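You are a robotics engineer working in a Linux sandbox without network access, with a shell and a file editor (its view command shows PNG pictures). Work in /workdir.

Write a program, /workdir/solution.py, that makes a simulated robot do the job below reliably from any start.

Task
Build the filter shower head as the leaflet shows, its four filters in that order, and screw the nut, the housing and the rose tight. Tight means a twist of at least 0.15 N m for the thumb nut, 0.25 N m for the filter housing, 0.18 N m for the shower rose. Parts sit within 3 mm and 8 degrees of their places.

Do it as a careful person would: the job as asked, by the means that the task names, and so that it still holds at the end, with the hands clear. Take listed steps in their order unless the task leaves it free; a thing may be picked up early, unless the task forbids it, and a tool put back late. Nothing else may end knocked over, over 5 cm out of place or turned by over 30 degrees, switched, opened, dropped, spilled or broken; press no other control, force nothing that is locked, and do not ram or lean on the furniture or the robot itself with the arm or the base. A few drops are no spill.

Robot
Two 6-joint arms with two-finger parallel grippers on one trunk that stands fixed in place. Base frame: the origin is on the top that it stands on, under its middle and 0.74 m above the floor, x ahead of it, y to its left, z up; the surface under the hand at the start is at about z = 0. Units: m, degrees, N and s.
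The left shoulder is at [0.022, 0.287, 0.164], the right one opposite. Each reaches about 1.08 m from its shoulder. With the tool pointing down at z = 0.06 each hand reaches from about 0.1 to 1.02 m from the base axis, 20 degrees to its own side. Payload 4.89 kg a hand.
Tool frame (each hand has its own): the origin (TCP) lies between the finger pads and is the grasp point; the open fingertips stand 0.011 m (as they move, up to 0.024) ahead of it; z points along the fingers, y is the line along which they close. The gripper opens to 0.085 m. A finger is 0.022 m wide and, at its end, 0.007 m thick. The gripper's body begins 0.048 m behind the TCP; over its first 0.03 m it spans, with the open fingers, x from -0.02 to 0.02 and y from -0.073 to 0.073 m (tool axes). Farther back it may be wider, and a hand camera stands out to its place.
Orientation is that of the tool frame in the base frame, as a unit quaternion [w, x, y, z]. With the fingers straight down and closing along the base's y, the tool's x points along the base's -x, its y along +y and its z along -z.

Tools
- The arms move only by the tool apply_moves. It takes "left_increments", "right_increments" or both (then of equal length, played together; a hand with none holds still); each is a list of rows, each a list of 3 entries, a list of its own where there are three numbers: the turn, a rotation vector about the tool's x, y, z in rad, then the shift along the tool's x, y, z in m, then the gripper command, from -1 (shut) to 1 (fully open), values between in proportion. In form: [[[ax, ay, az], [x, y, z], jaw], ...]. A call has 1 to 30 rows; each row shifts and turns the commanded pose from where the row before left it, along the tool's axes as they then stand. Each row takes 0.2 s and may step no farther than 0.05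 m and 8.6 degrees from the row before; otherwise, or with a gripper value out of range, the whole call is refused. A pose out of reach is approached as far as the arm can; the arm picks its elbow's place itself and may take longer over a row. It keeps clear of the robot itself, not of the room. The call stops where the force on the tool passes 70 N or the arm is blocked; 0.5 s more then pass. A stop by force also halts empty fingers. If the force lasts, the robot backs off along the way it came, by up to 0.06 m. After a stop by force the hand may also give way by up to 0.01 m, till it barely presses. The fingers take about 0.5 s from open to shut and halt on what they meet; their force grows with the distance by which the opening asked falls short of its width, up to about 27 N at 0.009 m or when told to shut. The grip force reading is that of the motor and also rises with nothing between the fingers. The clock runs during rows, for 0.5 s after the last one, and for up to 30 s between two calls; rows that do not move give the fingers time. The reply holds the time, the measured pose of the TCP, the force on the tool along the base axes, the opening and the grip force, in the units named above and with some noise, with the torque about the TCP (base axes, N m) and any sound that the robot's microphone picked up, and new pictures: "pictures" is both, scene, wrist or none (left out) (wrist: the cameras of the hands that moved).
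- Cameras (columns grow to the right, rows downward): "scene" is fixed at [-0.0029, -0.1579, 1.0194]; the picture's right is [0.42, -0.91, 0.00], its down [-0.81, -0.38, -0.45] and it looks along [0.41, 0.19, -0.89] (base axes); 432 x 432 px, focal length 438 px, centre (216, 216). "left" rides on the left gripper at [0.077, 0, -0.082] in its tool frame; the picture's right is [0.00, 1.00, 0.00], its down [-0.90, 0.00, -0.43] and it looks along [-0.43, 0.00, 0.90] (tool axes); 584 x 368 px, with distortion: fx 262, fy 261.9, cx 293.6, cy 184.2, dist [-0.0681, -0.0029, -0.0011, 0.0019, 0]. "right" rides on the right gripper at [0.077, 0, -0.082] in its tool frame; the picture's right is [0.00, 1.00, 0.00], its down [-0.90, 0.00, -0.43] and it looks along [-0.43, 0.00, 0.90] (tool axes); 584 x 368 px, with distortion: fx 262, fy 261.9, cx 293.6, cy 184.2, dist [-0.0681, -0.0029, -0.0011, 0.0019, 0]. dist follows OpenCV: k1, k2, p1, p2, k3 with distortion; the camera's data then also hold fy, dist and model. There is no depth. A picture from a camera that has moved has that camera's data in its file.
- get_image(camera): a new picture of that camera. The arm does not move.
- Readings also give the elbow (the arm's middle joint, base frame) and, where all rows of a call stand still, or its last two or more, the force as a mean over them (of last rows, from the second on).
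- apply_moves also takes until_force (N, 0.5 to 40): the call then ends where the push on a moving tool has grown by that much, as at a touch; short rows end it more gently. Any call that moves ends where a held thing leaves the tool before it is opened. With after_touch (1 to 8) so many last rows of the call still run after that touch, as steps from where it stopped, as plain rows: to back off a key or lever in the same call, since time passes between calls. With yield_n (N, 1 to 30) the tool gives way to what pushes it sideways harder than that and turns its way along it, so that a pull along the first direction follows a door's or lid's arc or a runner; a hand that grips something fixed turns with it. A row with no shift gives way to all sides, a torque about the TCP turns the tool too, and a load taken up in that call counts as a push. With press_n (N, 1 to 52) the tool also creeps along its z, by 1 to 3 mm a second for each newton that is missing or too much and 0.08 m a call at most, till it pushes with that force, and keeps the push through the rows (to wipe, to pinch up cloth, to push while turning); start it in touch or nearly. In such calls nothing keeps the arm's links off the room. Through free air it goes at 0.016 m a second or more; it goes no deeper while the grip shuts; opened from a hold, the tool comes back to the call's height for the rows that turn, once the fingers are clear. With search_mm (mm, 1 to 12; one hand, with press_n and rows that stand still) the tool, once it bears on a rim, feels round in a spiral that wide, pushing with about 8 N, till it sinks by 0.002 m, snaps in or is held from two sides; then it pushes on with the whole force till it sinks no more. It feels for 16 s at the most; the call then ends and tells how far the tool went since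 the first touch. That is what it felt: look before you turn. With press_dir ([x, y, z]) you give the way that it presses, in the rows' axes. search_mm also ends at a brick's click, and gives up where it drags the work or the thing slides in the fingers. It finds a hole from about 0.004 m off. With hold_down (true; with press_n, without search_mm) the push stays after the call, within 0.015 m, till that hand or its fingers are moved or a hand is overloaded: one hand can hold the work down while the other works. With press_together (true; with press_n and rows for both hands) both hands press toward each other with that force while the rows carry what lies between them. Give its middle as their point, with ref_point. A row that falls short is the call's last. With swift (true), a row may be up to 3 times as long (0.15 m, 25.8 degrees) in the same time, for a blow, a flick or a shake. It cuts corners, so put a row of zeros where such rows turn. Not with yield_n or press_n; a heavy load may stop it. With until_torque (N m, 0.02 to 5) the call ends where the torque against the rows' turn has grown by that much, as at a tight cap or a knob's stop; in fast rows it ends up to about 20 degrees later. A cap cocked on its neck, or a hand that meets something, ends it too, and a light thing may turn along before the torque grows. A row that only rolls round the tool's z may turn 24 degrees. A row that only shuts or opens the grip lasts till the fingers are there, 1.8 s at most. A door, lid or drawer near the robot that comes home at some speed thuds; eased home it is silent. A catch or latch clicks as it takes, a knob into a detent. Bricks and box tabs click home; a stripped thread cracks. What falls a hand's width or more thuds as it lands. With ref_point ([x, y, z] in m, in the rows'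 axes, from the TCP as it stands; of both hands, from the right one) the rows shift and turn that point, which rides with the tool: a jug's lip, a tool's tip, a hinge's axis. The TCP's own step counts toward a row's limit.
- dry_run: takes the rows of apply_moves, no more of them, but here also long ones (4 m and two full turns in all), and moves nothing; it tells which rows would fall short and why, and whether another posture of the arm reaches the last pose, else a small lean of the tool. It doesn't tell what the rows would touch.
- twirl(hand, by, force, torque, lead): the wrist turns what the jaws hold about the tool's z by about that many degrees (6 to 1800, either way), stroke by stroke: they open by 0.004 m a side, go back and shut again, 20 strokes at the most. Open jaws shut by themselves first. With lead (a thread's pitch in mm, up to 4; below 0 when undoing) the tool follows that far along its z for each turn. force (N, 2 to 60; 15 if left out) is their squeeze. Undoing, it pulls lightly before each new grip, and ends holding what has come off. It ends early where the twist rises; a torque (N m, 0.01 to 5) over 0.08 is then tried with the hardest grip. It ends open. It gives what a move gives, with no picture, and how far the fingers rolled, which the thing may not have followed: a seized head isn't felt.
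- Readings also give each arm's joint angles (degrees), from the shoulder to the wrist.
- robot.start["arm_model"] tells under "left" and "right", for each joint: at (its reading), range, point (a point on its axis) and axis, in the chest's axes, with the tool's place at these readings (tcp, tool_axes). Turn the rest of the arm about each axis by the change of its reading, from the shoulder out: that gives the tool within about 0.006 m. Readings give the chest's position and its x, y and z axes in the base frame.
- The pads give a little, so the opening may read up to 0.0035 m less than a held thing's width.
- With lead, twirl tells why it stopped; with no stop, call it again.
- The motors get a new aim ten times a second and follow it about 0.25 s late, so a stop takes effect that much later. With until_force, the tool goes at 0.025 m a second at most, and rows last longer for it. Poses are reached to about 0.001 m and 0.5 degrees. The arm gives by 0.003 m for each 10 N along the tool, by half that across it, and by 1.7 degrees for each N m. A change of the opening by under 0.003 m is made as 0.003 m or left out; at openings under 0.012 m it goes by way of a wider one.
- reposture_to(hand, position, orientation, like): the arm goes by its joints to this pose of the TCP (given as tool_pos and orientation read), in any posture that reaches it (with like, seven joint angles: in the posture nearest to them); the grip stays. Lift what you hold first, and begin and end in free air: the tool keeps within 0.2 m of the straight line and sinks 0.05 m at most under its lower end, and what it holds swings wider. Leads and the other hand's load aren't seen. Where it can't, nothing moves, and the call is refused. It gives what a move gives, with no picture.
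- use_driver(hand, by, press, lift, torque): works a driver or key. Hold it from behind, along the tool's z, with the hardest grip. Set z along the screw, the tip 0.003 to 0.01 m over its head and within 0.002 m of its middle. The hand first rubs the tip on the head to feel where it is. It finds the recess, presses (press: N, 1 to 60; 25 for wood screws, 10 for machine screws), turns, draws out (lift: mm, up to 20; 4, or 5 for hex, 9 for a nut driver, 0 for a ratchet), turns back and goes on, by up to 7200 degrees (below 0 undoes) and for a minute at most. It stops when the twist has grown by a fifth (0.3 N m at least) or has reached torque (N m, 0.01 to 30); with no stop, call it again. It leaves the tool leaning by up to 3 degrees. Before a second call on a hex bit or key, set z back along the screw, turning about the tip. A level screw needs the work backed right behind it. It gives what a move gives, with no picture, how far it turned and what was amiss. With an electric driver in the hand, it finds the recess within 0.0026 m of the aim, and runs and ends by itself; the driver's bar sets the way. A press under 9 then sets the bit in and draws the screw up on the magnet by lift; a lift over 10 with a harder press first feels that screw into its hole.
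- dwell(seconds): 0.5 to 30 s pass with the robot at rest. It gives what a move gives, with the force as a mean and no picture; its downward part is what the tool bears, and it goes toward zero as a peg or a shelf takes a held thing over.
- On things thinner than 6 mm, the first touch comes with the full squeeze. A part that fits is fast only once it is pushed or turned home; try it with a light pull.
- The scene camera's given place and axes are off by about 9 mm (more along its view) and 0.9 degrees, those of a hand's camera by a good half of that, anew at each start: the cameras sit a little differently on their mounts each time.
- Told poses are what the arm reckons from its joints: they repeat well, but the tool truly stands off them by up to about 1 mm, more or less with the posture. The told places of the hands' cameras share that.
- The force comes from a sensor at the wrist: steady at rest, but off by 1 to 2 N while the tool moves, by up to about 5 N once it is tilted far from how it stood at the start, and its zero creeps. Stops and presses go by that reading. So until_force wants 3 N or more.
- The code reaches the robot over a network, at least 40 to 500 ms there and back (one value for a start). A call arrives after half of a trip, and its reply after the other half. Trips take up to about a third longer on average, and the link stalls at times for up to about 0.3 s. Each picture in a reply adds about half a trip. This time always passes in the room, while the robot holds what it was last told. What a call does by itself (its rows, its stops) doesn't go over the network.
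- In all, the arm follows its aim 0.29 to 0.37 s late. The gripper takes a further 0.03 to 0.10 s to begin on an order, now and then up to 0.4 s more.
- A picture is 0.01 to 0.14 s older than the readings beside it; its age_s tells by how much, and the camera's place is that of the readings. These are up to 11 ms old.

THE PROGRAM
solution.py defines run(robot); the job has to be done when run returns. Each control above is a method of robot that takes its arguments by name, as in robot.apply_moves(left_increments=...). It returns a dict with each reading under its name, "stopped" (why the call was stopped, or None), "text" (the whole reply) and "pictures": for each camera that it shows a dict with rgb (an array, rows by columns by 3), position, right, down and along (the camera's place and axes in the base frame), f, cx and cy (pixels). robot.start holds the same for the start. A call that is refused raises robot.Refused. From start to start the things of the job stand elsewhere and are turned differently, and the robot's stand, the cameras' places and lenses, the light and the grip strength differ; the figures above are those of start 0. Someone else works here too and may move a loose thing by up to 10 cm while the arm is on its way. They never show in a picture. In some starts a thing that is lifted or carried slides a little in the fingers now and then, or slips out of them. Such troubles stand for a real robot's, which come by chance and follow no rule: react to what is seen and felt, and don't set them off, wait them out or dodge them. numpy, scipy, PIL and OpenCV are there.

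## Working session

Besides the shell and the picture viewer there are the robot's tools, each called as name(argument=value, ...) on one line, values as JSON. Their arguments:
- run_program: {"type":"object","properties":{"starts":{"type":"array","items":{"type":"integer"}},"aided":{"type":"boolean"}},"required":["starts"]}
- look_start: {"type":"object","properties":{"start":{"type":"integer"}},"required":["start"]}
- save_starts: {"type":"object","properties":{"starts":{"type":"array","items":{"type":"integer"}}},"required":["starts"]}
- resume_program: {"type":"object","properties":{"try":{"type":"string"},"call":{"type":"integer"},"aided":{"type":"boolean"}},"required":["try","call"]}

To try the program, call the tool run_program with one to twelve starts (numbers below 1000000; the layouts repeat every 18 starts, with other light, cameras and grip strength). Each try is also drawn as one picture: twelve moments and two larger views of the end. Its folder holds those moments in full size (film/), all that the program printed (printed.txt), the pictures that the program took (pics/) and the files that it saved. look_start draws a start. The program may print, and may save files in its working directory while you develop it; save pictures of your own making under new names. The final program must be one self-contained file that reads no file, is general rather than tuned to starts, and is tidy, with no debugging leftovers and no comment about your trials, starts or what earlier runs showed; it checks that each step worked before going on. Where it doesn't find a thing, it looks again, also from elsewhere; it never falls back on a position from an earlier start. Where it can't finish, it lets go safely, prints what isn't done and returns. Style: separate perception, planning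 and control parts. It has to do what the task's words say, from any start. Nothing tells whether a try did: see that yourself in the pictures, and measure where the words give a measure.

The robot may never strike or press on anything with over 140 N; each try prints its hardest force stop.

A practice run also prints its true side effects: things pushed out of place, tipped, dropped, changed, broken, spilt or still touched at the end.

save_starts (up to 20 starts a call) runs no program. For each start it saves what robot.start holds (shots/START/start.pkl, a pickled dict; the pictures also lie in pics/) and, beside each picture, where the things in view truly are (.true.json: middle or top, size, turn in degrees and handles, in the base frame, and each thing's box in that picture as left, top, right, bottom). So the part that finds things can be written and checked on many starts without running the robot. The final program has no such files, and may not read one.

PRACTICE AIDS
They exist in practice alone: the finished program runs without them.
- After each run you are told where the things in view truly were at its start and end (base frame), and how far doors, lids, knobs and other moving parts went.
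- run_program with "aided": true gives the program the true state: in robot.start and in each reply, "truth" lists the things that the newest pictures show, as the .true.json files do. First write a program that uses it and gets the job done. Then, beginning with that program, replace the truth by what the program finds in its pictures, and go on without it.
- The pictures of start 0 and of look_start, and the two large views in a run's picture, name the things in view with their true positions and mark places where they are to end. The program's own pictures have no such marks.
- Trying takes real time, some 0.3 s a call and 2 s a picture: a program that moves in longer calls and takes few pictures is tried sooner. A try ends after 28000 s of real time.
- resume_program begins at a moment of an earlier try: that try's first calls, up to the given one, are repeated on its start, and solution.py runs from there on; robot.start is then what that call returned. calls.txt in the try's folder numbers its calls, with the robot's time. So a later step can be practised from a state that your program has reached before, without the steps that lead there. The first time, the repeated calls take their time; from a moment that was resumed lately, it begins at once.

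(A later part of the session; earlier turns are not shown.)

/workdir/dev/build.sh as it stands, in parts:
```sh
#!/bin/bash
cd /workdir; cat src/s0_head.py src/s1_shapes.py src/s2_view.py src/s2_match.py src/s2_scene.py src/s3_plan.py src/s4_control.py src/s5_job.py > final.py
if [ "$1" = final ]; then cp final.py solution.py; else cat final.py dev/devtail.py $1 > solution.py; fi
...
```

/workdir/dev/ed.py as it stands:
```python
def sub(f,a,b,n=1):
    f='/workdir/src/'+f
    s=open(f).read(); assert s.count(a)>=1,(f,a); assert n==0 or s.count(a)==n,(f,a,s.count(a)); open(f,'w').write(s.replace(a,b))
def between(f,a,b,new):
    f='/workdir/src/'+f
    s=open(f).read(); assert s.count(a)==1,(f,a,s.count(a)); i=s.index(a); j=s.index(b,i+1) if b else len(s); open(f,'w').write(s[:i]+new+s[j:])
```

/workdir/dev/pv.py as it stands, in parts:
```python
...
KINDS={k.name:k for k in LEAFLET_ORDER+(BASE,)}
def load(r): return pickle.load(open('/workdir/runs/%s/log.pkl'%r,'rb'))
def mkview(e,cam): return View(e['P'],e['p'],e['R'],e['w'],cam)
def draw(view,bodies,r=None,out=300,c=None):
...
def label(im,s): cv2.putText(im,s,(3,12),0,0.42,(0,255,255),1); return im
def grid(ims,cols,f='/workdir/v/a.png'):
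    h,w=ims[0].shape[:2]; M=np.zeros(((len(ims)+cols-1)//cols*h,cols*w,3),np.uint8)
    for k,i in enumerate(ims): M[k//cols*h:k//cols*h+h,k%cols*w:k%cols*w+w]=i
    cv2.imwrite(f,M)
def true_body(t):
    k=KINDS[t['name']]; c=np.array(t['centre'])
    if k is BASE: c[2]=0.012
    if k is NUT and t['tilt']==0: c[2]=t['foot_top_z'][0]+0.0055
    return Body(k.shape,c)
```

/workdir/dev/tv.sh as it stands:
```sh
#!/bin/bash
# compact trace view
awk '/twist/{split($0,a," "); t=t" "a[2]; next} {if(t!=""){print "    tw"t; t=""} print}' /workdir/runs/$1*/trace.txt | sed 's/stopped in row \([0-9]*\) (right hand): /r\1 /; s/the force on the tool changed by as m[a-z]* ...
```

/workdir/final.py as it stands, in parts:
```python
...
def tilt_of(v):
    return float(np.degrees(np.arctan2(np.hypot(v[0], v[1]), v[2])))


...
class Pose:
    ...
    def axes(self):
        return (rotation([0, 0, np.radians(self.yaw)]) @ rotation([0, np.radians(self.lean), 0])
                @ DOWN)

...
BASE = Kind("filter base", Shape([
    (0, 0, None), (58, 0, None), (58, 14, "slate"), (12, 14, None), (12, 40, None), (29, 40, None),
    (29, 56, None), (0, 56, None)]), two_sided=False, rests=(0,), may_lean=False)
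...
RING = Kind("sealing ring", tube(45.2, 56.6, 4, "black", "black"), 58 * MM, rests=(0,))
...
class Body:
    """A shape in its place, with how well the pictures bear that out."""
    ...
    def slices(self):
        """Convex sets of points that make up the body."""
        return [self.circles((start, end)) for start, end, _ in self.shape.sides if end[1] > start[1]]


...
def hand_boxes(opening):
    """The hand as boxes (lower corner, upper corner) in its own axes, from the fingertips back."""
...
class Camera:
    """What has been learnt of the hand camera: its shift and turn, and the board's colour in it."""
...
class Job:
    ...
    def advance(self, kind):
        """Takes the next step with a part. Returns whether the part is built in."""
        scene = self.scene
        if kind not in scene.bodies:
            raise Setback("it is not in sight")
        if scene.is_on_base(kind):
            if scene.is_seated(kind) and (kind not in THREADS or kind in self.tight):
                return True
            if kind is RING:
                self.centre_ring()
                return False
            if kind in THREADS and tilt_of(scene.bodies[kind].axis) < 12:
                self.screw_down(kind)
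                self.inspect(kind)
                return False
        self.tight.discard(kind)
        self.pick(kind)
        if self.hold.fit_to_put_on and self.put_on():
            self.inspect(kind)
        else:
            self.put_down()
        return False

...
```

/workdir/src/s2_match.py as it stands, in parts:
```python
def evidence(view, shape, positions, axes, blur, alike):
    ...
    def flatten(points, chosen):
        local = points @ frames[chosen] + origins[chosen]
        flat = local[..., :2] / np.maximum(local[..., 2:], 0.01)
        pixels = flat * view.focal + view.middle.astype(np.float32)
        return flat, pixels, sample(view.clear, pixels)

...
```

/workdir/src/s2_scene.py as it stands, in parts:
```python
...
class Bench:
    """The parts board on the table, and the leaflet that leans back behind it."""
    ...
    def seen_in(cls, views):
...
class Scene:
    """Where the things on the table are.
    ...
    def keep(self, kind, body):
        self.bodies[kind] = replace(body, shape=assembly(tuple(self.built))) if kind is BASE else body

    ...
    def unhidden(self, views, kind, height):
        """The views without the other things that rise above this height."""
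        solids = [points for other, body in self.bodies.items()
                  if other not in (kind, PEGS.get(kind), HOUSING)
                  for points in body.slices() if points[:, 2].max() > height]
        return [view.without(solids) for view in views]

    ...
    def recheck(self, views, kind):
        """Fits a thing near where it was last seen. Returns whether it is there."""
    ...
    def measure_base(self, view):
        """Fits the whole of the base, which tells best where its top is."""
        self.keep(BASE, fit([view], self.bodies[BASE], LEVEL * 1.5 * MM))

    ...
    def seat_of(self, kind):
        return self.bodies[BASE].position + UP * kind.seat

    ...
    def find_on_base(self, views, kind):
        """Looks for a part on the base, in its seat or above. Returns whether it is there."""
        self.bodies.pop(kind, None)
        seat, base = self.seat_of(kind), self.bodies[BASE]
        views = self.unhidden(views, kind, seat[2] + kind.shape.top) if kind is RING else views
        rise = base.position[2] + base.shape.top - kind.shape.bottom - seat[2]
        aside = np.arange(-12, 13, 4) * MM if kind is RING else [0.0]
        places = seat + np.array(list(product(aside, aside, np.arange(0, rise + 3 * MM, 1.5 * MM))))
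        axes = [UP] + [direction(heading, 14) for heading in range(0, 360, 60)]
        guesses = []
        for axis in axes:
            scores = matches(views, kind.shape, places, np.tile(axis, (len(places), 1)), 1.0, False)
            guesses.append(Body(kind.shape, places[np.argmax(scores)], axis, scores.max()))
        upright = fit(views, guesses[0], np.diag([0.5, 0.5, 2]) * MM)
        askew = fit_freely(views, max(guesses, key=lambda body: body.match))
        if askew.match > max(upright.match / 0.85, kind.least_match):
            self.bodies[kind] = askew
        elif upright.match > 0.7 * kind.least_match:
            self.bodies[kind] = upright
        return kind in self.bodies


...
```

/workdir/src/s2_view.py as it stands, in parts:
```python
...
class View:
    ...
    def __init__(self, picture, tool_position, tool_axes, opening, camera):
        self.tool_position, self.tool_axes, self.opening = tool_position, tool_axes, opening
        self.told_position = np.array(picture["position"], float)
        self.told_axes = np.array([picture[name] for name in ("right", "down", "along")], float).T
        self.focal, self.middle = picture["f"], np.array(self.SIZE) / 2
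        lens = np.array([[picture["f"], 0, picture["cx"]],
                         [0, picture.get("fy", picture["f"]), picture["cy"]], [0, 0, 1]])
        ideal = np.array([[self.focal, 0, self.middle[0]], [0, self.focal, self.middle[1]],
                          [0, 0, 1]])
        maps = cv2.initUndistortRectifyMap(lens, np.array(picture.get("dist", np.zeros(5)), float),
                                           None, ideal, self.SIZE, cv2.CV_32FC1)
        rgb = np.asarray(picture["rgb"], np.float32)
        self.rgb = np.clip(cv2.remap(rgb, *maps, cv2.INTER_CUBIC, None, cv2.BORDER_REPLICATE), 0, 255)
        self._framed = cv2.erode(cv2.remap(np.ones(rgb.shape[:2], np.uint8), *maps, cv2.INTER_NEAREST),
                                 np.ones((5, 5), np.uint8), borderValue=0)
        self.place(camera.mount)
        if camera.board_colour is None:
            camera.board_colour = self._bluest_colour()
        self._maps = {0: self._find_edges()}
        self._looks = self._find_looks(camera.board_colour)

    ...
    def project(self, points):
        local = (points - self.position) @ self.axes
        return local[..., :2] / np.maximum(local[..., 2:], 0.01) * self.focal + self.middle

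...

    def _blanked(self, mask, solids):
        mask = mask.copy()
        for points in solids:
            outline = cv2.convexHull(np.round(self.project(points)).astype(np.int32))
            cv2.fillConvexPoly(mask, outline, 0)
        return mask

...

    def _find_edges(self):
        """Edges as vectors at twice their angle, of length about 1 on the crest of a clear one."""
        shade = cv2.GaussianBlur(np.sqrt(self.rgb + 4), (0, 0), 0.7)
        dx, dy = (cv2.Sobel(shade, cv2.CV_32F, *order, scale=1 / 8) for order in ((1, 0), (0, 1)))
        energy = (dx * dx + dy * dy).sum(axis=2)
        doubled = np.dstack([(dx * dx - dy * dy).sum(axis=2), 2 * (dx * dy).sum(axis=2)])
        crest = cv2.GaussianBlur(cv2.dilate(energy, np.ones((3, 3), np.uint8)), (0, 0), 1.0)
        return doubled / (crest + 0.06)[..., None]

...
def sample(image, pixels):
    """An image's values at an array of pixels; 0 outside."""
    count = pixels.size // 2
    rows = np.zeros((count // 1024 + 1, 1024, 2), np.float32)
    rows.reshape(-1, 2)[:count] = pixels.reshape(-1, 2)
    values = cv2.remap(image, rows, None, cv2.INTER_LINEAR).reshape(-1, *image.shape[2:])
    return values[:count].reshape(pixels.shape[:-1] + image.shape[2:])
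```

```bash
cd /workdir && cat runs/033_start257/printed.txt | cut -c1-400; echo; cat runs/034_start257/printed.txt | cut -c1-400; ls runs/032_start257; sed -n 50,60p runs/032_start257/calls.txt | cut -c1-300; for s in 252 253 256 258; do echo == $s; dev/tv.sh 032_start$s 150 | awk '/^screw_down/{p=1} /^pick/{p=0} p'; done
```

```text
start 26/-90 6,6,5 24.5 -61.4
9,7,6 24/-90 | 12,10,9 22/-90 | 15,12,9 21/-91 | 17,10,8 19/-91 | 13,10,10 18/-91 | 14,11,7 17/-91 | 16,12,12 16/-91 | 16,13,11 16/-91 | 18,14,10 15/-91 | 15,13,12 15/-91 | 17,11,11 14/-91 | 13,10,10 14/-91 | 12,5,3 14/-91 | 11,9,8 14/-91 | -2,0,-1 13/-91 | 9,4,4 13/-91 | 3,1,2 13/-92 | 0,1,-12 14/-91 | 4,3,5 13/-92 | 15,12,11 13/-92 | 15,4,13 13/-92 | 15,13,2 12/-92
open 12/-92 1,1,2
1,14,14 12/-92 | 3,-1,-1 12/-92 | -10,-4,-4 13/-92 | -9,-9,-6 14/-92 | -14,-8,-4 15/-92 | -12,-10,-5 17/-92 | -8,-4,-1 19/-91 | -11,0,-7 22/-91 | -3,-3,2 24/-91 | -5,-5,-1 26/-91 | -2,-3,0 28/-91 | -1,0,-2 31/-91 | 0,-3,0 33/-91 | 0,0,0 35/-91 | -2,-2,-2 37/-91 | 0,-1,1 39/-91

3x1 (135, -90) 10:132 8:129 14:126 15:123 21:120 25:117 19:114 36:111 45:109 35:109 38:108 34:108 31:107 29:107 (107, -91)
6x1 (128, -91) 14:124 16:119 28:115 34:111 39:108 32:108 15:108 19:107 (107, -91)
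12x1 (128, -91) 21:119 40:111 33:108 19:108 44:107 (107, -91)
4x6 (128, -91) 40:111 16:108 21:108 (108, -91)
10x3 (128, -91) 39:108 41:107 43:107 (107, -92)
twirl 0.15 (128, -92) (117, -92) ['fingers rolled: 5.0', 'stopped: the twist at the wrist rose to the torque asked for']
twirl 0.2 (135, -92) (114, -92) ['fingers rolled: 8.0', 'stopped: the twist at the wrist rose to the torque asked for']
twirl 0.3 (125, -92) (111, -92) ['fingers rolled: 8.0', 'stopped: the twist at the wrist rose to the torque asked for']
calls.txt
film
film.png
log.pkl
pics
printed.txt
solution.py
trace.txt
50 147.6 s apply_moves
51 149.2 s apply_moves
52 151.3 s apply_moves
53 155.0 s apply_moves
54 156.2 s apply_moves
55 158.6 s apply_moves
56 159.7 s apply_moves
57 161.7 s apply_moves
58 163.1 s apply_moves
59 164.8 s apply_moves
60 167.6 s apply_moves
== 252
screw_down #358 t773 thumb nut
    tw 0.010 -0.010 -0.010 0.010 -0.010 -0.010 -0.010 0.000
    stop#420 {'until_torque': 0.075} r19 torque [326.7 -61.1 178.6] [-0.5, -0.1, 0.7] [0.15, -0.03, -0.1]
    tw 0.030 0.050 0.060 0.110 0.100 0.150 0.160 0.210 0.210 0.210 0.200 0.240
  inspect L76 [328.3 -62.8 156.0] t0 m0.64 T[327.0 -61.0 157.0] t0 base [328.3 -63.1 12.0] t0 m0.41 T[327.0 -61.0 88.0] t0
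screw_down #498 t1084 filter housing
    tw -0.030 -0.030 -0.030 -0.040
    stop#528 {'until_torque': 0.125} r23 torque [328.5 -63.9 168.9] [0.7, 1.2, 1.3] [-0.06, 0.0, -0.46]
    tw 0.760
  inspect L85 [330.4 -65.2 128.1] t0 m0.41 T[328.0 -63.0 129.0] t0 base [329.6 -65.4 12.0] t0 m0.37 T[328.0 -63.0 88.0] t0
screw_down #604 t1292 shower rose
    tw -0.040 -0.020 -0.020 -0.040
    stop#633 {'until_torque': 0.09} r23 torque [328.7 -62.4 213.2] [1.3, 0.5, 0.5] [-0.08, 0.03, -0.06]
    tw 0.000 0.040 0.070 0.130 0.230 0.290
  inspect L96 [330.3 -63.1 198.2] t0 m0.47 T[329.0 -63.0 198.0] t0 base [330.0 -62.4 12.0] t0 m0.43 T[329.0 -63.0 88.0] t0
== 253
screw_down #259 t558 thumb nut
    tw 0.010 0.010 0.000 0.010 0.000 0.010 0.010 0.020
    stop#319 {'until_torque': 0.075} r18 torque [325.2 -62.3 177.2] [0.1, -0.6, 0.2] [0.07, 0.08, -0.06]
    tw 0.040 0.040 0.030 0.080 0.140 -0.070 0.110 0.030 0.080 0.100 0.130 0.160 0.150 0.210 0.170 0.180
  inspect L50 [324.7 -63.8 156.2] t0 m0.67 T[325.0 -62.0 157.0] t0 base [324.3 -64.2 12.0] t0 m0.43 T[325.0 -62.0 88.0] t0
screw_down #395 t838 filter housing
    tw 0.030 0.010 0.010 0.010
    stop#424 {'until_torque': 0.125} r24 torque [323.2 -64.5 168.5] [1.4, -0.2, 0.5] [0.09, 0.24, -0.68]
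    tw 0.760
  inspect L57 [323.7 -66.6 128.7] t0 m0.46 T[323.0 -65.0 129.0] t0 base [323.0 -66.4 12.0] t0 m0.35 T[323.0 -65.0 88.0] t0
screw_down #499 t1038 shower rose
    tw 0.020 0.010 0.010 0.000
    stop#528 {'until_torque': 0.09} r23 torque [322.5 -64.5 211.9] [0.7, -0.6, 0.2] [0.02, 0.13, -0.12]
    tw 0.140 0.180 0.300
  inspect L68 [321.6 -64.1 198.8] t0 m0.48 T[322.0 -64.0 198.0] t0 base [321.5 -63.0 12.0] t0 m0.40 T[322.0 -64.0 88.0] t0
== 256
screw_down #265 t566 thumb nut
    tw -0.020 -0.010 -0.010 -0.010 -0.010 0.000 0.000 -0.020
    stop#330 {'until_torque': 0.075} r18 torque [325.1 -62.4 177.8] [-1.6, 2.6, -0.7] [-0.21, 0.13, -0.1] {'head pan, tilt': [-6.2, 56.5]}
    tw -0.050 -0.040 0.020 0.000 -0.030 0.000
    stop#347 {'until_torque': 0.075} r2 torque [326.2 -62.3 178.5] [1.2, 0.8, -1.6] [-0.22, 0.08, -0.17] {'head pan, tilt': [-6.2, 56.5]}
    tw 0.070 0.070 0.090 0.140 0.170 0.250
  inspect L55 [328.0 -64.1 156.5] t0 m0.62 T[327.0 -62.0 157.0] t0 base [327.7 -64.7 12.0] t0 m0.41 T[327.0 -62.0 88.0] t0
screw_down #397 t841 filter housing
    tw -0.010 -0.010 -0.010 -0.020
    stop#427 {'until_torque': 0.125} r22 torque [326.8 -63.8 169.0] [0.7, 1.6, -0.8] [-0.21, 0.13, -0.17] {'head pan, tilt': [-6.2, 56.5]}
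    tw 0.270 0.580
  inspect L61 [329.7 -66.3 128.0] t0 m0.45 T[328.0 -64.0 129.0] t0 base [328.5 -66.0 12.0] t0 m0.33 T[328.0 -64.0 88.0] t0
screw_down #504 t1042 shower rose
    tw 0.000 -0.010 -0.010 0.000
    stop#537 {'until_torque': 0.09} r23 torque [326.6 -63.1 211.4] [0.4, 0.4, -0.9] [-0.08, 0.11, -0.05] {'head pan, tilt': [-6.2, 56.5]}
    tw 0.060 0.100 0.210 0.280
  inspect L72 [328.2 -63.5 198.1] t0 m0.46 T[328.0 -63.0 198.0] t0 base [327.8 -62.4 12.0] t0 m0.37 T[328.0 -63.0 88.0] t0
== 258
screw_down #320 t634 thumb nut
    tw -0.010 -0.020 -0.020 -0.010 -0.020 -0.020 -0.010 -0.010
    stop#383 {'until_torque': 0.075} r19 torque [322.8 -61.5 177.2] [-0.2, 0.7, 0.8] [-0.16, 0.03, -0.02]
    tw 0.010 0.010 0.050 0.040 0.040 0.010 0.020 0.070 0.050 0.210 0.130 0.170 0.170 0.160 0.150 0.140
  inspect L62 [322.6 -61.9 156.7] t0 m0.58 T[323.0 -62.0 157.0] t0 base [321.9 -62.8 12.0] t0 m0.42 T[323.0 -62.0 88.0] t0
screw_down #452 t898 filter housing
    tw 0.010 0.000 -0.010 0.000
    stop#484 {'until_torque': 0.125} r24 torque [321.4 -63.1 167.5] [-0.4, 0.5, 1.2] [-0.03, 0.0, -0.63]
    tw 0.730
  inspect L68 [321.4 -63.6 128.6] t0 m0.43 T[321.0 -63.0 129.0] t0 base [320.9 -63.7 12.0] t0 m0.35 T[321.0 -63.0 88.0] t0
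screw_down #619 t1186 shower rose
    tw -0.020 -0.020 -0.030 -0.030
    stop#652 {'until_torque': 0.09} r22 torque [320.7 -63.0 212.7] [-0.6, 0.4, 0.3] [-0.1, -0.02, -0.13]
    tw 0.130 0.170 0.260
  inspect L93 [320.1 -62.3 198.0] t0 m0.46 T[321.0 -63.0 198.0] t0 base [319.5 -61.5 12.0] t0 m0.39 T[321.0 -63.0 88.0] t0
```

```bash
cd /workdir && for s in 252 253 256 258; do echo == $s; dev/tv.sh 032_start$s 150 | awk '/^pick.*sealing/{p=1} /^pick.*strainer/{p=0} p'; done
```

```text
== 252
pick #21 t51 sealing ring
  approach L11 [296.0 79.8 23.0] t0 m0.72 T[295.0 80.0 23.0] t0 grip1 yaw-34 lean0 open65 depth9.8
put_down #38 t116
    stop#40 {'until_force': 3} r8 touch [340.4 150.2 32.1] [0.7, -0.3, 1.1] [0.08, 0.09, 0.01]
pick #42 t126 sealing ring
  approach L13 [340.7 150.4 14.0] t0 m0.77 T[340.0 151.0 14.0] t0 grip0 yaw-11 lean0 open16 depth0.8
  hold L14 [0.6 -0.3 23.8] lean-0.1 side-0.0 m0.34 T[1.1 -0.0 23.3] t0 w30.3 g0.0
put_on #56 t151
  !! put_on #58 it is not seen in the fingers
put_down #58 t157
survey #62 t166 sealing ring
  inspect L19 None T[343.0 145.0 14.0] t0 base [326.5 -61.1 12.0] t0 m0.44 T[325.0 -60.0 88.0] t0
  found [345.2 143.9 14.0] t0 m0.63 T[343.0 145.0 14.0] t0
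pick #72 t190 sealing ring
  approach L21 [344.3 144.5 14.0] t0 m0.77 T[343.0 145.0 14.0] t0 grip0 yaw-11 lean0 open16 depth0.8
  !! pick #85 it is not seen in the fingers
put_down #85 t214
survey #89 t221 sealing ring
  inspect L26 None T[344.0 145.0 14.0] t0 base [326.7 -61.4 12.0] t0 m0.43 T[325.0 -60.0 88.0] t0
  found [345.7 144.1 14.0] t0 m0.62 T[344.0 145.0 14.0] t0
pick #99 t246 sealing ring
  approach L28 [344.5 144.5 14.0] t0 m0.78 T[344.0 145.0 14.0] t0 grip0 yaw34 lean0 open16 depth0.8
  !! pick #113 it is not seen in the fingers
put_down #113 t272
survey #117 t280 sealing ring
  inspect L33 None T[344.0 145.0 14.0] t0 base [326.4 -61.1 12.0] t0 m0.43 T[325.0 -60.0 88.0] t0
  found [345.8 143.5 14.0] t0 m0.58 T[344.0 145.0 14.0] t0
pick #127 t304 sealing ring
  approach L35 [345.0 144.6 14.0] t0 m0.77 T[344.0 145.0 14.0] t0 grip0 yaw-56 lean0 open16 depth0.8
  !! pick #143 it is not seen in the fingers
put_down #143 t332
survey #148 t340 sealing ring
  inspect L40 None T[345.0 145.0 14.0] t0 base [326.4 -61.2 12.0] t0 m0.45 T[325.0 -60.0 88.0] t0
  found [346.8 143.8 14.0] t0 m0.61 T[345.0 145.0 14.0] t0
pick #159 t366 sealing ring
  approach L42 [346.2 143.9 14.0] t0 m0.74 T[345.0 145.0 14.0] t0 grip0 yaw79 lean0 open16 depth0.8
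  hold L43 [1.3 -1.5 22.8] lean-0.0 side0.0 m0.35 T[-0.3 -1.0 22.4] t0 w31.1 g0.2
put_on #175 t397
  hold L44 [-0.7 -0.1 22.8] lean-0.0 side-0.0 m0.30 T[-0.3 -0.4 21.8] t1 w31.1 g0.0
  base [326.2 -60.6 12.0] t0 m0.62 T[325.0 -60.0 88.0] t0
  lower True below entry 70.5 over seat 25.5 [1.2 0.1 0.7]
  inspect L45 [325.5 -57.6 73.1] t4 m0.28 T[325.0 -60.0 70.0] t0 base [326.7 -61.0 12.0] t0 m0.43 T[325.0 -60.0 88.0] t0
== 253
pick #21 t50 sealing ring
  approach L11 [294.2 80.2 23.0] t0 m0.77 T[295.0 80.0 23.0] t0 grip1 yaw-34 lean0 open65 depth9.8
put_down #41 t120
    stop#43 {'until_force': 3} r8 touch [291.5 220.2 33.1] [0.1, -0.5, 1.1] [0.09, 0.02, 0.0]
pick #45 t130 sealing ring
  approach L13 [292.3 146.8 23.0] t19 m0.59 T[293.0 146.0 24.0] t21 grip1 yaw87 lean0 open65 depth9.8
put_down #58 t161
    stop#60 {'until_force': 3} r8 touch [390.8 173.5 35.4] [0.2, 0.0, 0.0] [0.0, -0.02, 0.02]
pick #62 t172 sealing ring
  approach L15 [389.4 170.3 14.0] t0 m0.79 T[390.0 170.0 14.0] t0 grip0 yaw-11 lean0 open16 depth0.8
  hold L16 [0.7 -0.8 23.3] lean-0.1 side-0.0 m0.35 T[-0.5 -0.0 23.0] t1 w30.4 g0.1
put_on #76 t200
  hold L17 [0.1 -0.9 23.3] lean-0.1 side0.0 m0.34 T[-1.1 0.3 22.8] t0 w30.4 g0.0
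  base [324.6 -60.3 12.0] t0 m0.62 T[325.0 -60.0 88.0] t0
  lower True below entry 72.4 over seat 23.6 [0.  0.  0.3]
  inspect L18 [323.6 -57.4 71.9] t0 m0.32 T[325.0 -59.0 70.0] t0 base [324.6 -61.9 12.0] t0 m0.46 T[325.0 -60.0 88.0] t0
== 256
pick #21 t49 sealing ring
  approach L11 [295.6 79.3 23.0] t0 m0.73 T[295.0 80.0 23.0] t0 grip1 yaw-11 lean0 open65 depth9.8
put_down #41 t117
    stop#43 {'until_force': 3} r8 touch [300.1 160.6 32.3] [-0.3, 1.7, 0.3] [-0.1, -0.08, 0.0] {'head pan, tilt': [-6.2, 56.5]}
pick #45 t127 sealing ring
  approach L13 [299.8 160.7 14.0] t0 m0.75 T[299.0 161.0 14.0] t0 grip0 yaw-11 lean0 open16 depth0.8
  hold L14 [0.6 -0.4 22.9] lean-0.2 side0.0 m0.28 T[0.3 0.3 22.4] t0 w30.5 g0.0
put_on #58 t151
  hold L15 [0.8 0.7 22.9] lean-0.2 side0.0 m0.29 T[0.9 0.4 22.7] t0 w30.5 g0.1
  base [325.9 -60.6 12.0] t0 m0.63 T[325.0 -60.0 88.0] t0
  lower True below entry 71.2 over seat 24.8 [-0.4  1.2  0.2]
  inspect L16 [325.1 -59.0 73.0] t23 m0.25 T[327.0 -61.0 77.0] t14 base [326.2 -61.8 12.0] t0 m0.40 T[325.0 -60.0 88.0] t0
== 258
pick #21 t47 sealing ring
  approach L11 [294.1 81.3 23.0] t0 m0.65 T[295.0 80.0 23.0] t0 grip1 yaw-56 lean0 open65 depth9.8
put_down #41 t112
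    stop#43 {'until_force': 3} r8 touch [370.2 90.6 32.3] [-0.8, 0.3, 0.6] [-0.03, -0.1, 0.0]
pick #45 t121 sealing ring
  approach L13 [369.5 90.2 14.0] t0 m0.73 T[370.0 89.0 14.0] t0 grip0 yaw-11 lean0 open16 depth0.8
  hold L14 [0.7 0.3 23.4] lean-0.2 side-0.0 m0.27 T[-0.6 -0.8 22.9] t1 w30.7 g0.1
put_on #58 t142
  hold L15 [0.5 0.1 23.4] lean-0.2 side0.0 m0.29 T[-1.2 -0.4 23.0] t1 w30.7 g0.0
  base [324.5 -59.2 12.0] t0 m0.60 T[325.0 -60.0 88.0] t0
  lower True below entry 73.3 over seat 22.7 [-0.3  0.3  0.4]
  inspect L16 [324.2 -58.3 70.3] t13 m0.24 T[325.0 -60.0 70.0] t0 base [325.3 -60.1 12.0] t0 m0.41 T[325.0 -60.0 88.0] t0
```

```bash
cd /workdir && cat dev/pv.py && cat dev/t11.py
```

```text
# dev harness for perception
import pickle,glob,time,sys
for f in sorted(glob.glob('/workdir/src/s[012]_*.py'),key=lambda f:['head','shapes','view','match','scene'].index(f.split('_')[-1][:-3])): exec(compile(open(f).read(),f,'exec'))
np.set_printoptions(precision=2,suppress=True,linewidth=170)
RUNS=[r.split('/')[-1] for r in sorted(glob.glob('/workdir/runs/02[01]*'))]
KINDS={k.name:k for k in LEAFLET_ORDER+(BASE,)}
def load(r): return pickle.load(open('/workdir/runs/%s/log.pkl'%r,'rb'))
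def mkview(e,cam): return View(e['P'],e['p'],e['R'],e['w'],cam)
def draw(view,bodies,r=None,out=300,c=None):
    c=bodies[0].position if c is None else c; r=r or bodies[0].shape.size*1.3
    u=view.project(c); s=r*view.focal/np.linalg.norm(c-view.position)*1.1; k=out/(2*s)
    M=np.array([[k,0,out/2-k*u[0]],[0,k,out/2-k*u[1]]]); im=view.rgb*(0.6+0.4*view.clear[...,None])
    im=cv2.warpAffine(((im[:,:,::-1]/255)**0.8*255).astype(np.uint8),M,(out,out),flags=cv2.INTER_CUBIC)
    for b in bodies:
        e=view.position-b.position; d=np.linalg.norm(e); f=unit(e-b.axis*(e@b.axis)+1e-9); F=np.array([f,np.cross(b.axis,f),b.axis])
        E,_,Pp=b.shape.sight(round(np.degrees(np.arccos(e@b.axis/d))),round(d,2))
        for p in view.project(E@F+b.position)@M[:,:2].T+M[:,2]: cv2.circle(im,(int(p[0]*16),int(p[1]*16)),14,(0,0,255),-1,cv2.LINE_AA,4)
    return im
def label(im,s): cv2.putText(im,s,(3,12),0,0.42,(0,255,255),1); return im
def grid(ims,cols,f='/workdir/v/a.png'):
    h,w=ims[0].shape[:2]; M=np.zeros(((len(ims)+cols-1)//cols*h,cols*w,3),np.uint8)
    for k,i in enumerate(ims): M[k//cols*h:k//cols*h+h,k%cols*w:k%cols*w+w]=i
    cv2.imwrite(f,M)
def true_body(t):
    k=KINDS[t['name']]; c=np.array(t['centre'])
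    if k is BASE: c[2]=0.012
    if k is NUT and t['tilt']==0: c[2]=t['foot_top_z'][0]+0.0055
    return Body(k.shape,c)
exec(open('/workdir/dev/pv.py').read())
L=load('031_start126'); cam=Camera(); mkview(L[1],cam); cam.mount=L[-1]['mount']
def mkscene(e):
    s=Scene(); s.camera=cam; s.bench=B; s.built=[KINDS[n] for n in e['built']]
    for n,(p,a,m) in e['bodies'].items():
        if n in KINDS: s.keep(KINDS[n],Body(KINDS[n].shape,p,a,m))
    return s
B=Bench.seen_in([mkview(L[i],cam) for i in range(3)])
f=lambda b: b and '%s t%.0f m%.2f'%((b.position*1000).round(1),tilt_of(b.axis),b.match)
for i in (26,28,43,48,53,59,66,71,72,81):
    e=L[i]; v=mkview(e,cam); s=mkscene(e); k=LEAFLET_ORDER[len(s.built)]
    s.bodies.pop(k,None); s.recheck([v],BASE); s.find_on_base([v],k); print(i,k.name,'base',f(s.bodies[BASE]),'part',f(s.bodies.get(k)),e['truth'][k.name]['centre'],end=' ')
    s.add_to_base(k); k=LEAFLET_ORDER[len(s.built)]; object.__setattr__(k,"least_match",0.01); s.find_on_base([v],k); object.__setattr__(k,"least_match",0.2); print("NEXT",f(s.bodies.get(k)))
for i in (82,83,84):
    e=L[i]; v=mkview(e,cam); s=mkscene(L[81]); s.search([v],BASE); print(i,f(s.bodies.get(BASE)))
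for i,e in enumerate(L[:82]):
    if e['hold'] and e['hold'][0] in e['truth']:
        v=mkview(e,cam); n=e['hold'][0]; t=true_body(e['truth'][n]); 
        if e['tag']!='pick': continue
        b=find_in_hand(v,Body(t.shape,e['p']+e['R']@e['hold'][1],e['R']@e['hold'][2])); print(i,n,((b.position-t.position)@v.tool_axes*1000),f(b))
```

```bash
cd /workdir && cat > dev/t15.py <<'E'
exec(open('/workdir/dev/pv.py').read())
ims=[]
for r,i in (('032_start252',45),('032_start253',18),('032_start256',16),('032_start256',21),('032_start257',24),('032_start258',16)):
    L=load(r); cam=Camera(); mkview(L[1],cam); cam.mount=L[-1]['mount']; e=L[i]; v=mkview(e,cam)
    t=e['truth']['sealing ring']; print(r,e['tag'],t)
    b=true_body(t); ims.append(label(draw(v,[],r=0.05,out=400,c=b.position),r))
    print([ (j,x['truth']['sealing ring']['centre'],x['truth']['sealing ring']['tilt']) for j,x in enumerate(L) if j>=i and 'sealing ring' in x['truth']][::4])
grid(ims,3)
E
python3 dev/t15.py
```

```text
032_start252 inspect {'name': 'sealing ring', 'centre': [0.325, -0.06, 0.07], 'size': [0.057, 0.057, 0.004], 'yaw': 162.0, 'tilt': 0, 'foot_top_z': [0.068, 0.072]}
[(45, [0.325, -0.06, 0.07], 0), (49, [0.325, -0.06, 0.07], 0), (53, [0.325, -0.06, 0.07], 0), (57, [0.325, -0.06, 0.07], 0), (61, [0.325, -0.06, 0.07], 0), (65, [0.325, -0.06, 0.07], 0), (69, [0.325, -0.06, 0.07], 0), (73, [0.325, -0.06, 0.07], 0), (77, [0.327, -0.062, 0.07], 0), (81, [0.327, -0.062, 0.07], 0), (85, [0.328, -0.064, 0.07], 0), (89, [0.328, -0.064, 0.07], 0), (93, [0.328, -0.064, 0.07], 0)]
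032_start253 inspect {'name': 'sealing ring', 'centre': [0.325, -0.059, 0.07], 'size': [0.057, 0.057, 0.004], 'yaw': -112.0, 'tilt': 0, 'foot_top_z': [0.068, 0.072]}
[(18, [0.325, -0.059, 0.07], 0), (22, [0.325, -0.059, 0.07], 0), (26, [0.325, -0.059, 0.07], 0), (30, [0.325, -0.059, 0.07], 0), (34, [0.325, -0.059, 0.07], 0), (38, [0.325, -0.059, 0.07], 0), (42, [0.325, -0.059, 0.07], 0), (46, [0.325, -0.059, 0.07], 0), (50, [0.325, -0.062, 0.07], 0), (54, [0.325, -0.062, 0.07], 0), (58, [0.323, -0.064, 0.07], 0), (62, [0.323, -0.064, 0.07], 0), (66, [0.323, -0.064, 0.07], 0)]
032_start256 inspect {'name': 'sealing ring', 'centre': [0.327, -0.061, 0.077], 'size': [0.057, 0.057, 0.004], 'yaw': -109.0, 'tilt': 14, 'foot_top_z': [0.068, 0.085]}
[(16, [0.327, -0.061, 0.077], 14), (20, [0.327, -0.061, 0.077], 14), (24, [0.327, -0.061, 0.077], 14), (28, [0.327, -0.061, 0.077], 14), (32, [0.327, -0.061, 0.077], 14), (36, [0.327, -0.061, 0.077], 14), (40, [0.327, -0.061, 0.077], 14), (44, [0.327, -0.061, 0.077], 14), (48, [0.327, -0.061, 0.077], 14), (52, [0.327, -0.061, 0.077], 14), (56, [0.327, -0.062, 0.07], 0), (60, [0.327, -0.062, 0.07], 0), (64, [0.328, -0.064, 0.07], 0), (68, [0.328, -0.064, 0.07], 0), (72, [0.328, -0.063, 0.07], 0)]
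032_start256 inspect {'name': 'sealing ring', 'centre': [0.327, -0.061, 0.077], 'size': [0.057, 0.057, 0.004], 'yaw': -109.0, 'tilt': 14, 'foot_top_z': [0.068, 0.085]}
[(21, [0.327, -0.061, 0.077], 14), (25, [0.327, -0.061, 0.077], 14), (29, [0.327, -0.061, 0.077], 14), (33, [0.327, -0.061, 0.077], 14), (37, [0.327, -0.061, 0.077], 14), (41, [0.327, -0.061, 0.077], 14), (45, [0.327, -0.061, 0.077], 14), (49, [0.327, -0.061, 0.077], 14), (53, [0.327, -0.061, 0.077], 14), (57, [0.327, -0.062, 0.07], 0), (61, [0.328, -0.064, 0.07], 0), (65, [0.328, -0.064, 0.07], 0), (69, [0.328, -0.064, 0.07], 0)]
032_start257 inspect {'name': 'sealing ring', 'centre': [0.325, -0.059, 0.07], 'size': [0.057, 0.057, 0.004], 'yaw': -154.0, 'tilt': 0, 'foot_top_z': [0.068, 0.072]}
[(24, [0.325, -0.059, 0.07], 0), (28, [0.325, -0.059, 0.07], 0), (32, [0.325, -0.059, 0.07], 0), (36, [0.325, -0.059, 0.07], 0), (40, [0.325, -0.059, 0.07], 0), (44, [0.325, -0.059, 0.07], 0), (48, [0.325, -0.059, 0.07], 0), (52, [0.325, -0.059, 0.07], 0), (56, [0.325, -0.061, 0.07], 0), (60, [0.325, -0.061, 0.07], 0), (64, [0.326, -0.062, 0.07], 0), (68, [0.326, -0.062, 0.07], 0), (72, [0.325, -0.063, 0.07], 0)]
032_start258 inspect {'name': 'sealing ring', 'centre': [0.325, -0.06, 0.07], 'size': [0.057, 0.057, 0.004], 'yaw': -108.0, 'tilt': 0, 'foot_top_z': [0.068, 0.072]}
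[(16, [0.325, -0.06, 0.07], 0), (20, [0.325, -0.06, 0.07], 0), (24, [0.325, -0.06, 0.07], 0), (28, [0.325, -0.06, 0.07], 0), (32, [0.325, -0.06, 0.07], 0), (36, [0.325, -0.06, 0.07], 0), (40, [0.325, -0.06, 0.07], 0), (44, [0.325, -0.06, 0.07], 0), (48, [0.325, -0.06, 0.07], 0), (52, [0.325, -0.06, 0.07], 0), (56, [0.325, -0.06, 0.07], 0), (60, [0.325, -0.06, 0.07], 0), (64, [0.322, -0.062, 0.07], 0), (68, [0.321, -0.064, 0.07], 0), (72, [0.321, -0.064, 0.07], 0), (76, [0.321, -0.064, 0.07], 0), (80, [0.321, -0.064, 0.07], 0), (84, [0.321, -0.064, 0.07], 0), (88, [0.321, -0.064, 0.07], 0), (92, [0.321, -0.064, 0.07], 0)]
```

View /workdir/v/a.png

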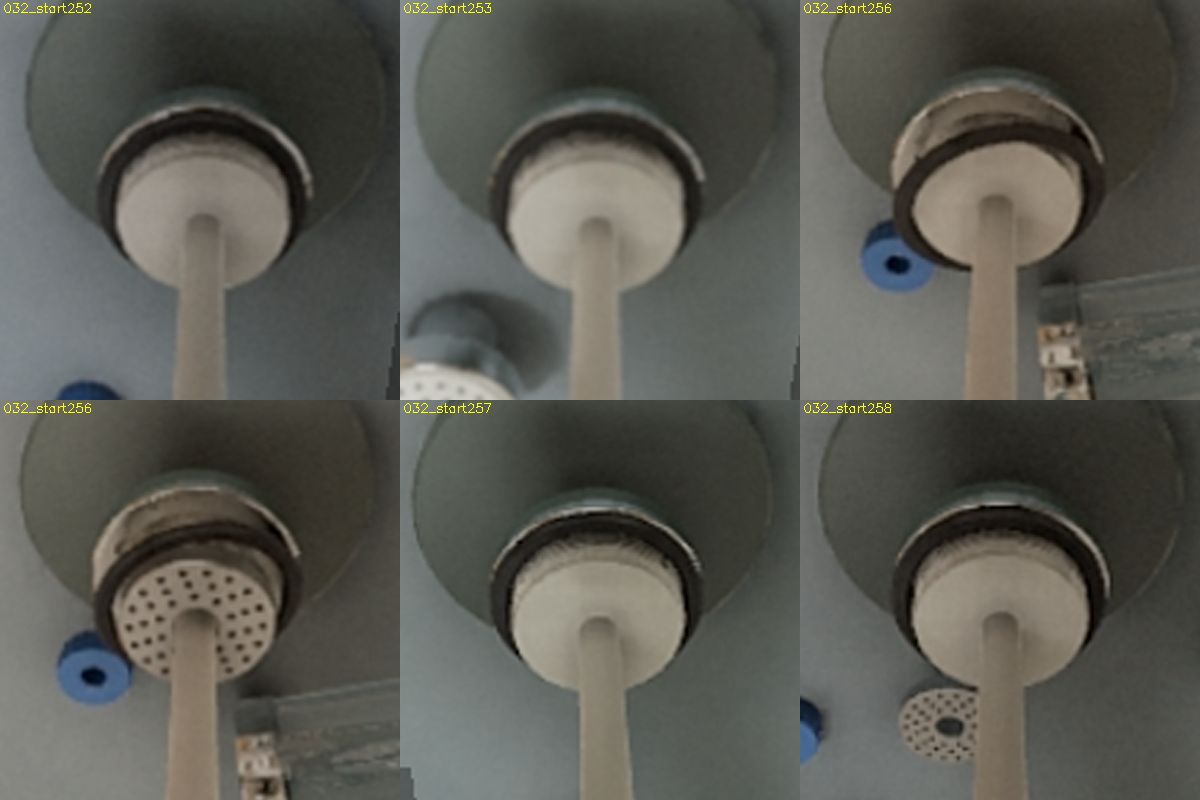

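```bash
cd /workdir && cat > dev/t16.py <<'E'
exec(open('/workdir/dev/pv.py').read())
import os
for r in sorted(os.listdir('/workdir/runs')):
    if r<'022' or not os.path.exists('/workdir/runs/%s/log.pkl'%r): continue
    try: L=load(r)
    except Exception as e: print(r,e); continue
    o=[]
    for j,x in enumerate(L):
        if not isinstance(x,dict) or not x.get('truth'): continue
        t=x['truth'].get('sealing ring') if isinstance(x['truth'],dict) else None
        if t and t['centre'][2]>0.05 and not x.get('hold') and len(x.get('built',[]))==0: o.append((j,x.get('tag'),t['centre'],t['tilt']))
    print(r,len(L),o[:8])
E
python3 dev/t16.py | cut -c1-420
```

```text
022_start109 17 []
022_start111 23 []
022_start121 13 []
023_start111 12 []
024_start111 1 []
024_start129 1 []
024_start147 1 []
024_start165 1 []
024_start183 1 []
024_start201 1 []
024_start219 1 []
024_start237 1 []
025_start111 23 [(2, 'r', [0.294, 0.079, 0.059], 0), (3, 'r', [0.294, 0.079, 0.059], 0)]
025_start129 5 []
025_start147 13 [(2, 'r', [0.294, 0.08, 0.063], 1), (3, 'r', [0.294, 0.08, 0.063], 1), (6, 'r', [0.295, 0.08, 0.061], 3), (7, 'r', [0.295, 0.08, 0.061], 3)]
025_start165 27 [(2, 'r', [0.295, 0.08, 0.063], 0), (3, 'r', [0.295, 0.08, 0.063], 0), (6, 'r', [0.295, 0.081, 0.058], 2), (7, 'r', [0.295, 0.081, 0.058], 2), (10, 'r', [0.295, 0.081, 0.06], 1), (11, 'r', [0.295, 0.081, 0.06], 1)]
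026_start165 32 []
027_start165 11 []
028_start165 24 []
029_start111 13 [(6, 'r', [0.325, -0.06, 0.177], 0), (7, 'r', [0.324, -0.06, 0.097], 0), (8, 'r', [0.325, -0.06, 0.077], 15), (9, 'r', [0.325, -0.06, 0.077], 15), (10, 'pre', [0.325, -0.06, 0.077], 15), (11, 'r', [0.325, -0.059, 0.077], 14), (12, 'r', [0.324, -0.057, 0.07], 0)]
029_start129 8 [(4, 'r', [0.326, -0.06, 0.177], 179), (5, 'r', [0.326, -0.059, 0.097], 179), (6, 'r', [0.326, -0.06, 0.07], 180), (7, 'r', [0.326, -0.06, 0.07], 180)]
029_start147 11 [(4, 'r', [0.325, -0.06, 0.177], 0), (5, 'r', [0.326, -0.059, 0.097], 0), (6, 'r', [0.325, -0.057, 0.077], 16), (7, 'r', [0.325, -0.057, 0.077], 15), (8, 'pre', [0.325, -0.057, 0.077], 15), (9, 'r', [0.322, -0.055, 0.077], 14), (10, 'r', [0.322, -0.054, 0.07], 0)]
029_start165 8 [(4, 'r', [0.326, -0.058, 0.179], 1), (5, 'r', [0.326, -0.059, 0.099], 1), (6, 'r', [0.324, -0.057, 0.07], 0), (7, 'r', [0.324, -0.057, 0.07], 0)]
029_start183 15 [(8, 'r', [0.327, -0.058, 0.178], 0), (9, 'r', [0.327, -0.058, 0.098], 0), (10, 'r', [0.327, -0.059, 0.077], 14), (11, 'r', [0.327, -0.059, 0.077], 14), (12, 'pre', [0.327, -0.059, 0.077], 14), (13, 'r', [0.325, -0.06, 0.07], 0), (14, 'r', [0.325, -0.06, 0.07], 0)]
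029_start201 13 [(6, 'r', [0.327, -0.058, 0.178], 1), (7, 'r', [0.328, -0.057, 0.099], 1), (8, 'r', [0.326, -0.058, 0.077], 14), (9, 'r', [0.326, -0.058, 0.077], 14), (10, 'pre', [0.326, -0.058, 0.077], 14), (11, 'r', [0.325, -0.06, 0.07], 0), (12, 'r', [0.325, -0.06, 0.07], 0)]
030_start5 9 []
031_start126 208 [(26, 'inspect', [0.323, -0.057, 0.077], 16), (27, 'inspect', [0.325, -0.061, 0.07], 0), (28, 'inspect', [0.325, -0.06, 0.07], 0)]
032_start252 97 [(45, 'inspect', [0.325, -0.06, 0.07], 0)]
032_start253 69 [(18, 'inspect', [0.325, -0.059, 0.07], 0)]
032_start256 73 [(16, 'inspect', [0.327, -0.061, 0.077], 14)]
032_start257 73 [(24, 'inspect', [0.325, -0.059, 0.07], 0)]
032_start258 94 [(16, 'inspect', [0.325, -0.06, 0.07], 0)]
```

```bash
cd /workdir && cat > /tmp/p1.py <<'E'
exec(open('/workdir/dev/ed.py').read())
between('s2_view.py','    def _blanked(self, mask, solids):','    def _find_edges(self):','''    def depth(self, points):
        return (points - self.position) @ self.axes[:, 2]

    def _covered(self, clear, solids, depths):
        clear = clear.copy()
        for depth, points in sorted(zip(depths, solids), key=lambda pair: -pair[0]):
            outline = cv2.convexHull(np.round(self.project(points)).astype(np.int32))
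            cv2.fillConvexPoly(clear, outline, float(depth))
        return clear

    @cached_property
    def clear(self):
        """How far each pixel sees, up to 1: not at all on the fingers and outside the frame."""
        corners = [np.array(np.meshgrid(*zip(*box))).reshape(3, -1).T
                   for box in hand_boxes(self.opening)[:7]]
        solids = self.tool_position + corners @ self.tool_axes.T
        return self._covered(self._framed, solids, np.zeros(len(solids)))

    def without(self, solids):
        """The same view with some convex sets of points blanked out."""
        view = copy(self)
        view.clear = self._covered(self.clear, solids, np.zeros(len(solids)))
        return view

    def behind(self, solids):
        """The same view in which some convex sets of points hide what lies behind them."""
        view = copy(self)
        depths = [self.depth(points).mean() for points in solids]
        view.clear = np.minimum(self.clear, self._covered(self.clear, solids, depths))
        return view

    def shows(self, points):
        return sample(self.clear, self.project(points)) > np.clip(self.depth(points), 0.01, 0.9)

''')
sub('s2_view.py','''        self._framed = cv2.erode(cv2.remap(np.ones(rgb.shape[:2], np.uint8), *maps, cv2.INTER_NEAREST),
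                                 np.ones((5, 5), np.uint8), borderValue=0)
''','''        framed = cv2.remap(np.ones(rgb.shape[:2], np.float32), *maps, cv2.INTER_NEAREST)
        self._framed = cv2.erode(framed, np.ones((5, 5), np.uint8), borderValue=0)
''')
sub('s2_match.py','return flat, pixels, sample(view.clear, pixels)','return flat, pixels, sample(view.clear, pixels) > np.minimum(local[..., 2], 0.9)')
E
cp -r src /tmp/src_bak0; python3 /tmp/p1.py; grep -n "\.clear" src/*.py
```

```text
src/s2_match.py:26:        return flat, pixels, sample(view.clear, pixels) > np.minimum(local[..., 2], 0.9)
src/s2_scene.py:15:    seen = np.array([sample(view.clear, view.project(grid)) for view in views])
src/s2_scene.py:95:        hints = ((cv2.blur(hints, (5, 5)) > 0.45) * view.clear).astype(np.uint8)
src/s2_view.py:98:        view.clear = self._covered(self.clear, solids, np.zeros(len(solids)))
src/s2_view.py:105:        view.clear = np.minimum(self.clear, self._covered(self.clear, solids, depths))
src/s2_view.py:109:        return sample(self.clear, self.project(points)) > np.clip(self.depth(points), 0.01, 0.9)
src/s2_view.py:127:        colours = np.log(cv2.blur(self.rgb, (5, 5))[self.clear > 0] + 4)
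src/s5_job.py:68:        scene.bodies.clear()
```

```bash
cd /workdir && cat > /tmp/p1.py <<'E'
exec(open('/workdir/dev/ed.py').read())
between('s2_view.py','    def _covered(self, clear, solids, depths):','    def shows(self, points):','''    def _covered(self, clear, solids, wholly=True):
        cover = np.ones_like(clear)
        for points in solids:
            outline = cv2.convexHull(np.round(self.project(points)).astype(np.int32))
            cv2.fillConvexPoly(cover, outline, 0.0 if wholly else self.depth(points).mean())
        return np.minimum(clear, cover)

    @cached_property
    def clear(self):
        """How far each pixel sees, up to 1: not at all on the fingers and outside the frame."""
        corners = [np.array(np.meshgrid(*zip(*box))).reshape(3, -1).T
                   for box in hand_boxes(self.opening)[:7]]
        return self._covered(self._framed, self.tool_position + corners @ self.tool_axes.T)

    def without(self, solids, wholly=True):
        """The same view with convex sets of points blanked out, or only what lies behind them."""
        view = copy(self)
        view.clear = self._covered(self.clear, solids, wholly)
        return view

''')
sub('s2_scene.py','''        views = self.unhidden(views, kind, seat[2] + kind.shape.top) if kind is RING else views
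''','''        if kind is RING:
            over = [points for points in base.slices() if points[:, 2].max() > seat[2]]
            views = [view.without(over, wholly=False) for view in views]
''')
E
python3 /tmp/p1.py; cat > dev/t17.py <<'E'
exec(open('/workdir/dev/pv.py').read())
f=lambda b: b and '%s t%.0f m%.2f'%((b.position*1000).round(1),tilt_of(b.axis),b.match)
ims=[]
for r,I in (('031_start126',(26,27,28)),('032_start252',(45,19)),('032_start253',(18,)),('032_start256',(16,)),('032_start257',(24,19)),('032_start258',(16,))):
    L=load(r); cam=Camera(); mkview(L[1],cam); cam.mount=L[-1]['mount']
    B=Bench.seen_in([mkview(L[i],cam) for i in range(3)])
    for i in I:
        e=L[i]; v=mkview(e,cam); s=Scene(); s.camera=cam; s.bench=B
        for n,(p,a,m) in e['bodies'].items():
            if n in KINDS: s.keep(KINDS[n],Body(KINDS[n].shape,p,a,m))
        s.bodies.pop(RING,None); s.recheck([v],BASE); 
        if len(sys.argv)>1: s.measure_base(v)
        s.find_on_base([v],RING); t=e['truth']['sealing ring']
        b=s.bodies.get(RING)
        print(r,i,'base',f(s.bodies[BASE]),'ring',f(b),t['centre'],t['tilt'])
        ims.append(label(draw(v,[b] if b else [],r=0.04,out=300,c=s.seat_of(RING)),r))
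grid(ims,5)
E
python3 dev/t17.py 1; python3 dev/t17.py
```

```text
031_start126 26 base [324.3 -59.9  12. ] t0 m0.33 ring [321.9 -57.5  75.7] t18 m0.56 [0.323, -0.057, 0.077] 16
031_start126 27 base [324.8 -60.6  12. ] t0 m0.45 ring [321.6 -53.4  78.7] t0 m0.25 [0.325, -0.061, 0.07] 0
031_start126 28 base [324.7 -60.1  12. ] t0 m0.43 ring [324.2 -60.4  68.8] t0 m0.26 [0.325, -0.06, 0.07] 0
032_start252 45 base [326.7 -60.9  12. ] t0 m0.43 ring [325.1 -57.4  77.3] t10 m0.32 [0.325, -0.06, 0.07] 0
032_start252 19 base [326.5 -60.8  12. ] t0 m0.46 ring None [0.343, 0.145, 0.014] 0
032_start253 18 base [325.  -61.2  12. ] t0 m0.46 ring [324.8 -61.3  69.4] t0 m0.33 [0.325, -0.059, 0.07] 0
032_start256 16 base [326.3 -61.5  12. ] t0 m0.31 ring [324.6 -57.6  75.5] t22 m0.30 [0.327, -0.061, 0.077] 14
032_start257 24 base [325.  -61.1  12. ] t0 m0.46 ring [324.6 -60.6  71.1] t0 m0.25 [0.325, -0.059, 0.07] 0
032_start257 19 base [325.1 -60.6  12. ] t0 m0.41 ring None [0.33, 0.15, 0.014] 0
032_start258 16 base [325.4 -60.1  12. ] t0 m0.43 ring [323.9 -57.4  76.3] t12 m0.29 [0.325, -0.06, 0.07] 0
031_start126 26 base [324.2 -59.8  12. ] t0 m0.36 ring [321.9 -57.5  75.6] t19 m0.56 [0.323, -0.057, 0.077] 16
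031_start126 27 base [324.8 -60.8  12. ] t0 m0.39 ring [323.6 -58.6  75.9] t13 m0.30 [0.325, -0.061, 0.07] 0
031_start126 28 base [324.4 -60.4  12. ] t0 m0.38 ring [324.2 -60.4  69. ] t0 m0.26 [0.325, -0.06, 0.07] 0
032_start252 45 base [326.7 -61.1  12. ] t0 m0.40 ring [325.3 -58.   76.7] t11 m0.32 [0.325, -0.06, 0.07] 0
032_start252 19 base [326.5 -61.1  12. ] t0 m0.43 ring None [0.343, 0.145, 0.014] 0
032_start253 18 base [324.6 -61.9  12. ] t0 m0.43 ring [324.7 -61.6  68.6] t0 m0.31 [0.325, -0.059, 0.07] 0
032_start256 16 base [326.2 -61.8  12. ] t0 m0.36 ring [324.9 -57.9  75.1] t25 m0.30 [0.327, -0.061, 0.077] 14
032_start257 24 base [325.2 -61.5  12. ] t0 m0.43 ring [324.9 -61.3  69.5] t0 m0.24 [0.325, -0.059, 0.07] 0
032_start257 19 base [325.1 -60.8  12. ] t0 m0.43 ring None [0.33, 0.15, 0.014] 0
032_start258 16 base [325.3 -60.1  12. ] t0 m0.37 ring [323.8 -57.5  76.3] t11 m0.29 [0.325, -0.06, 0.07] 0
```

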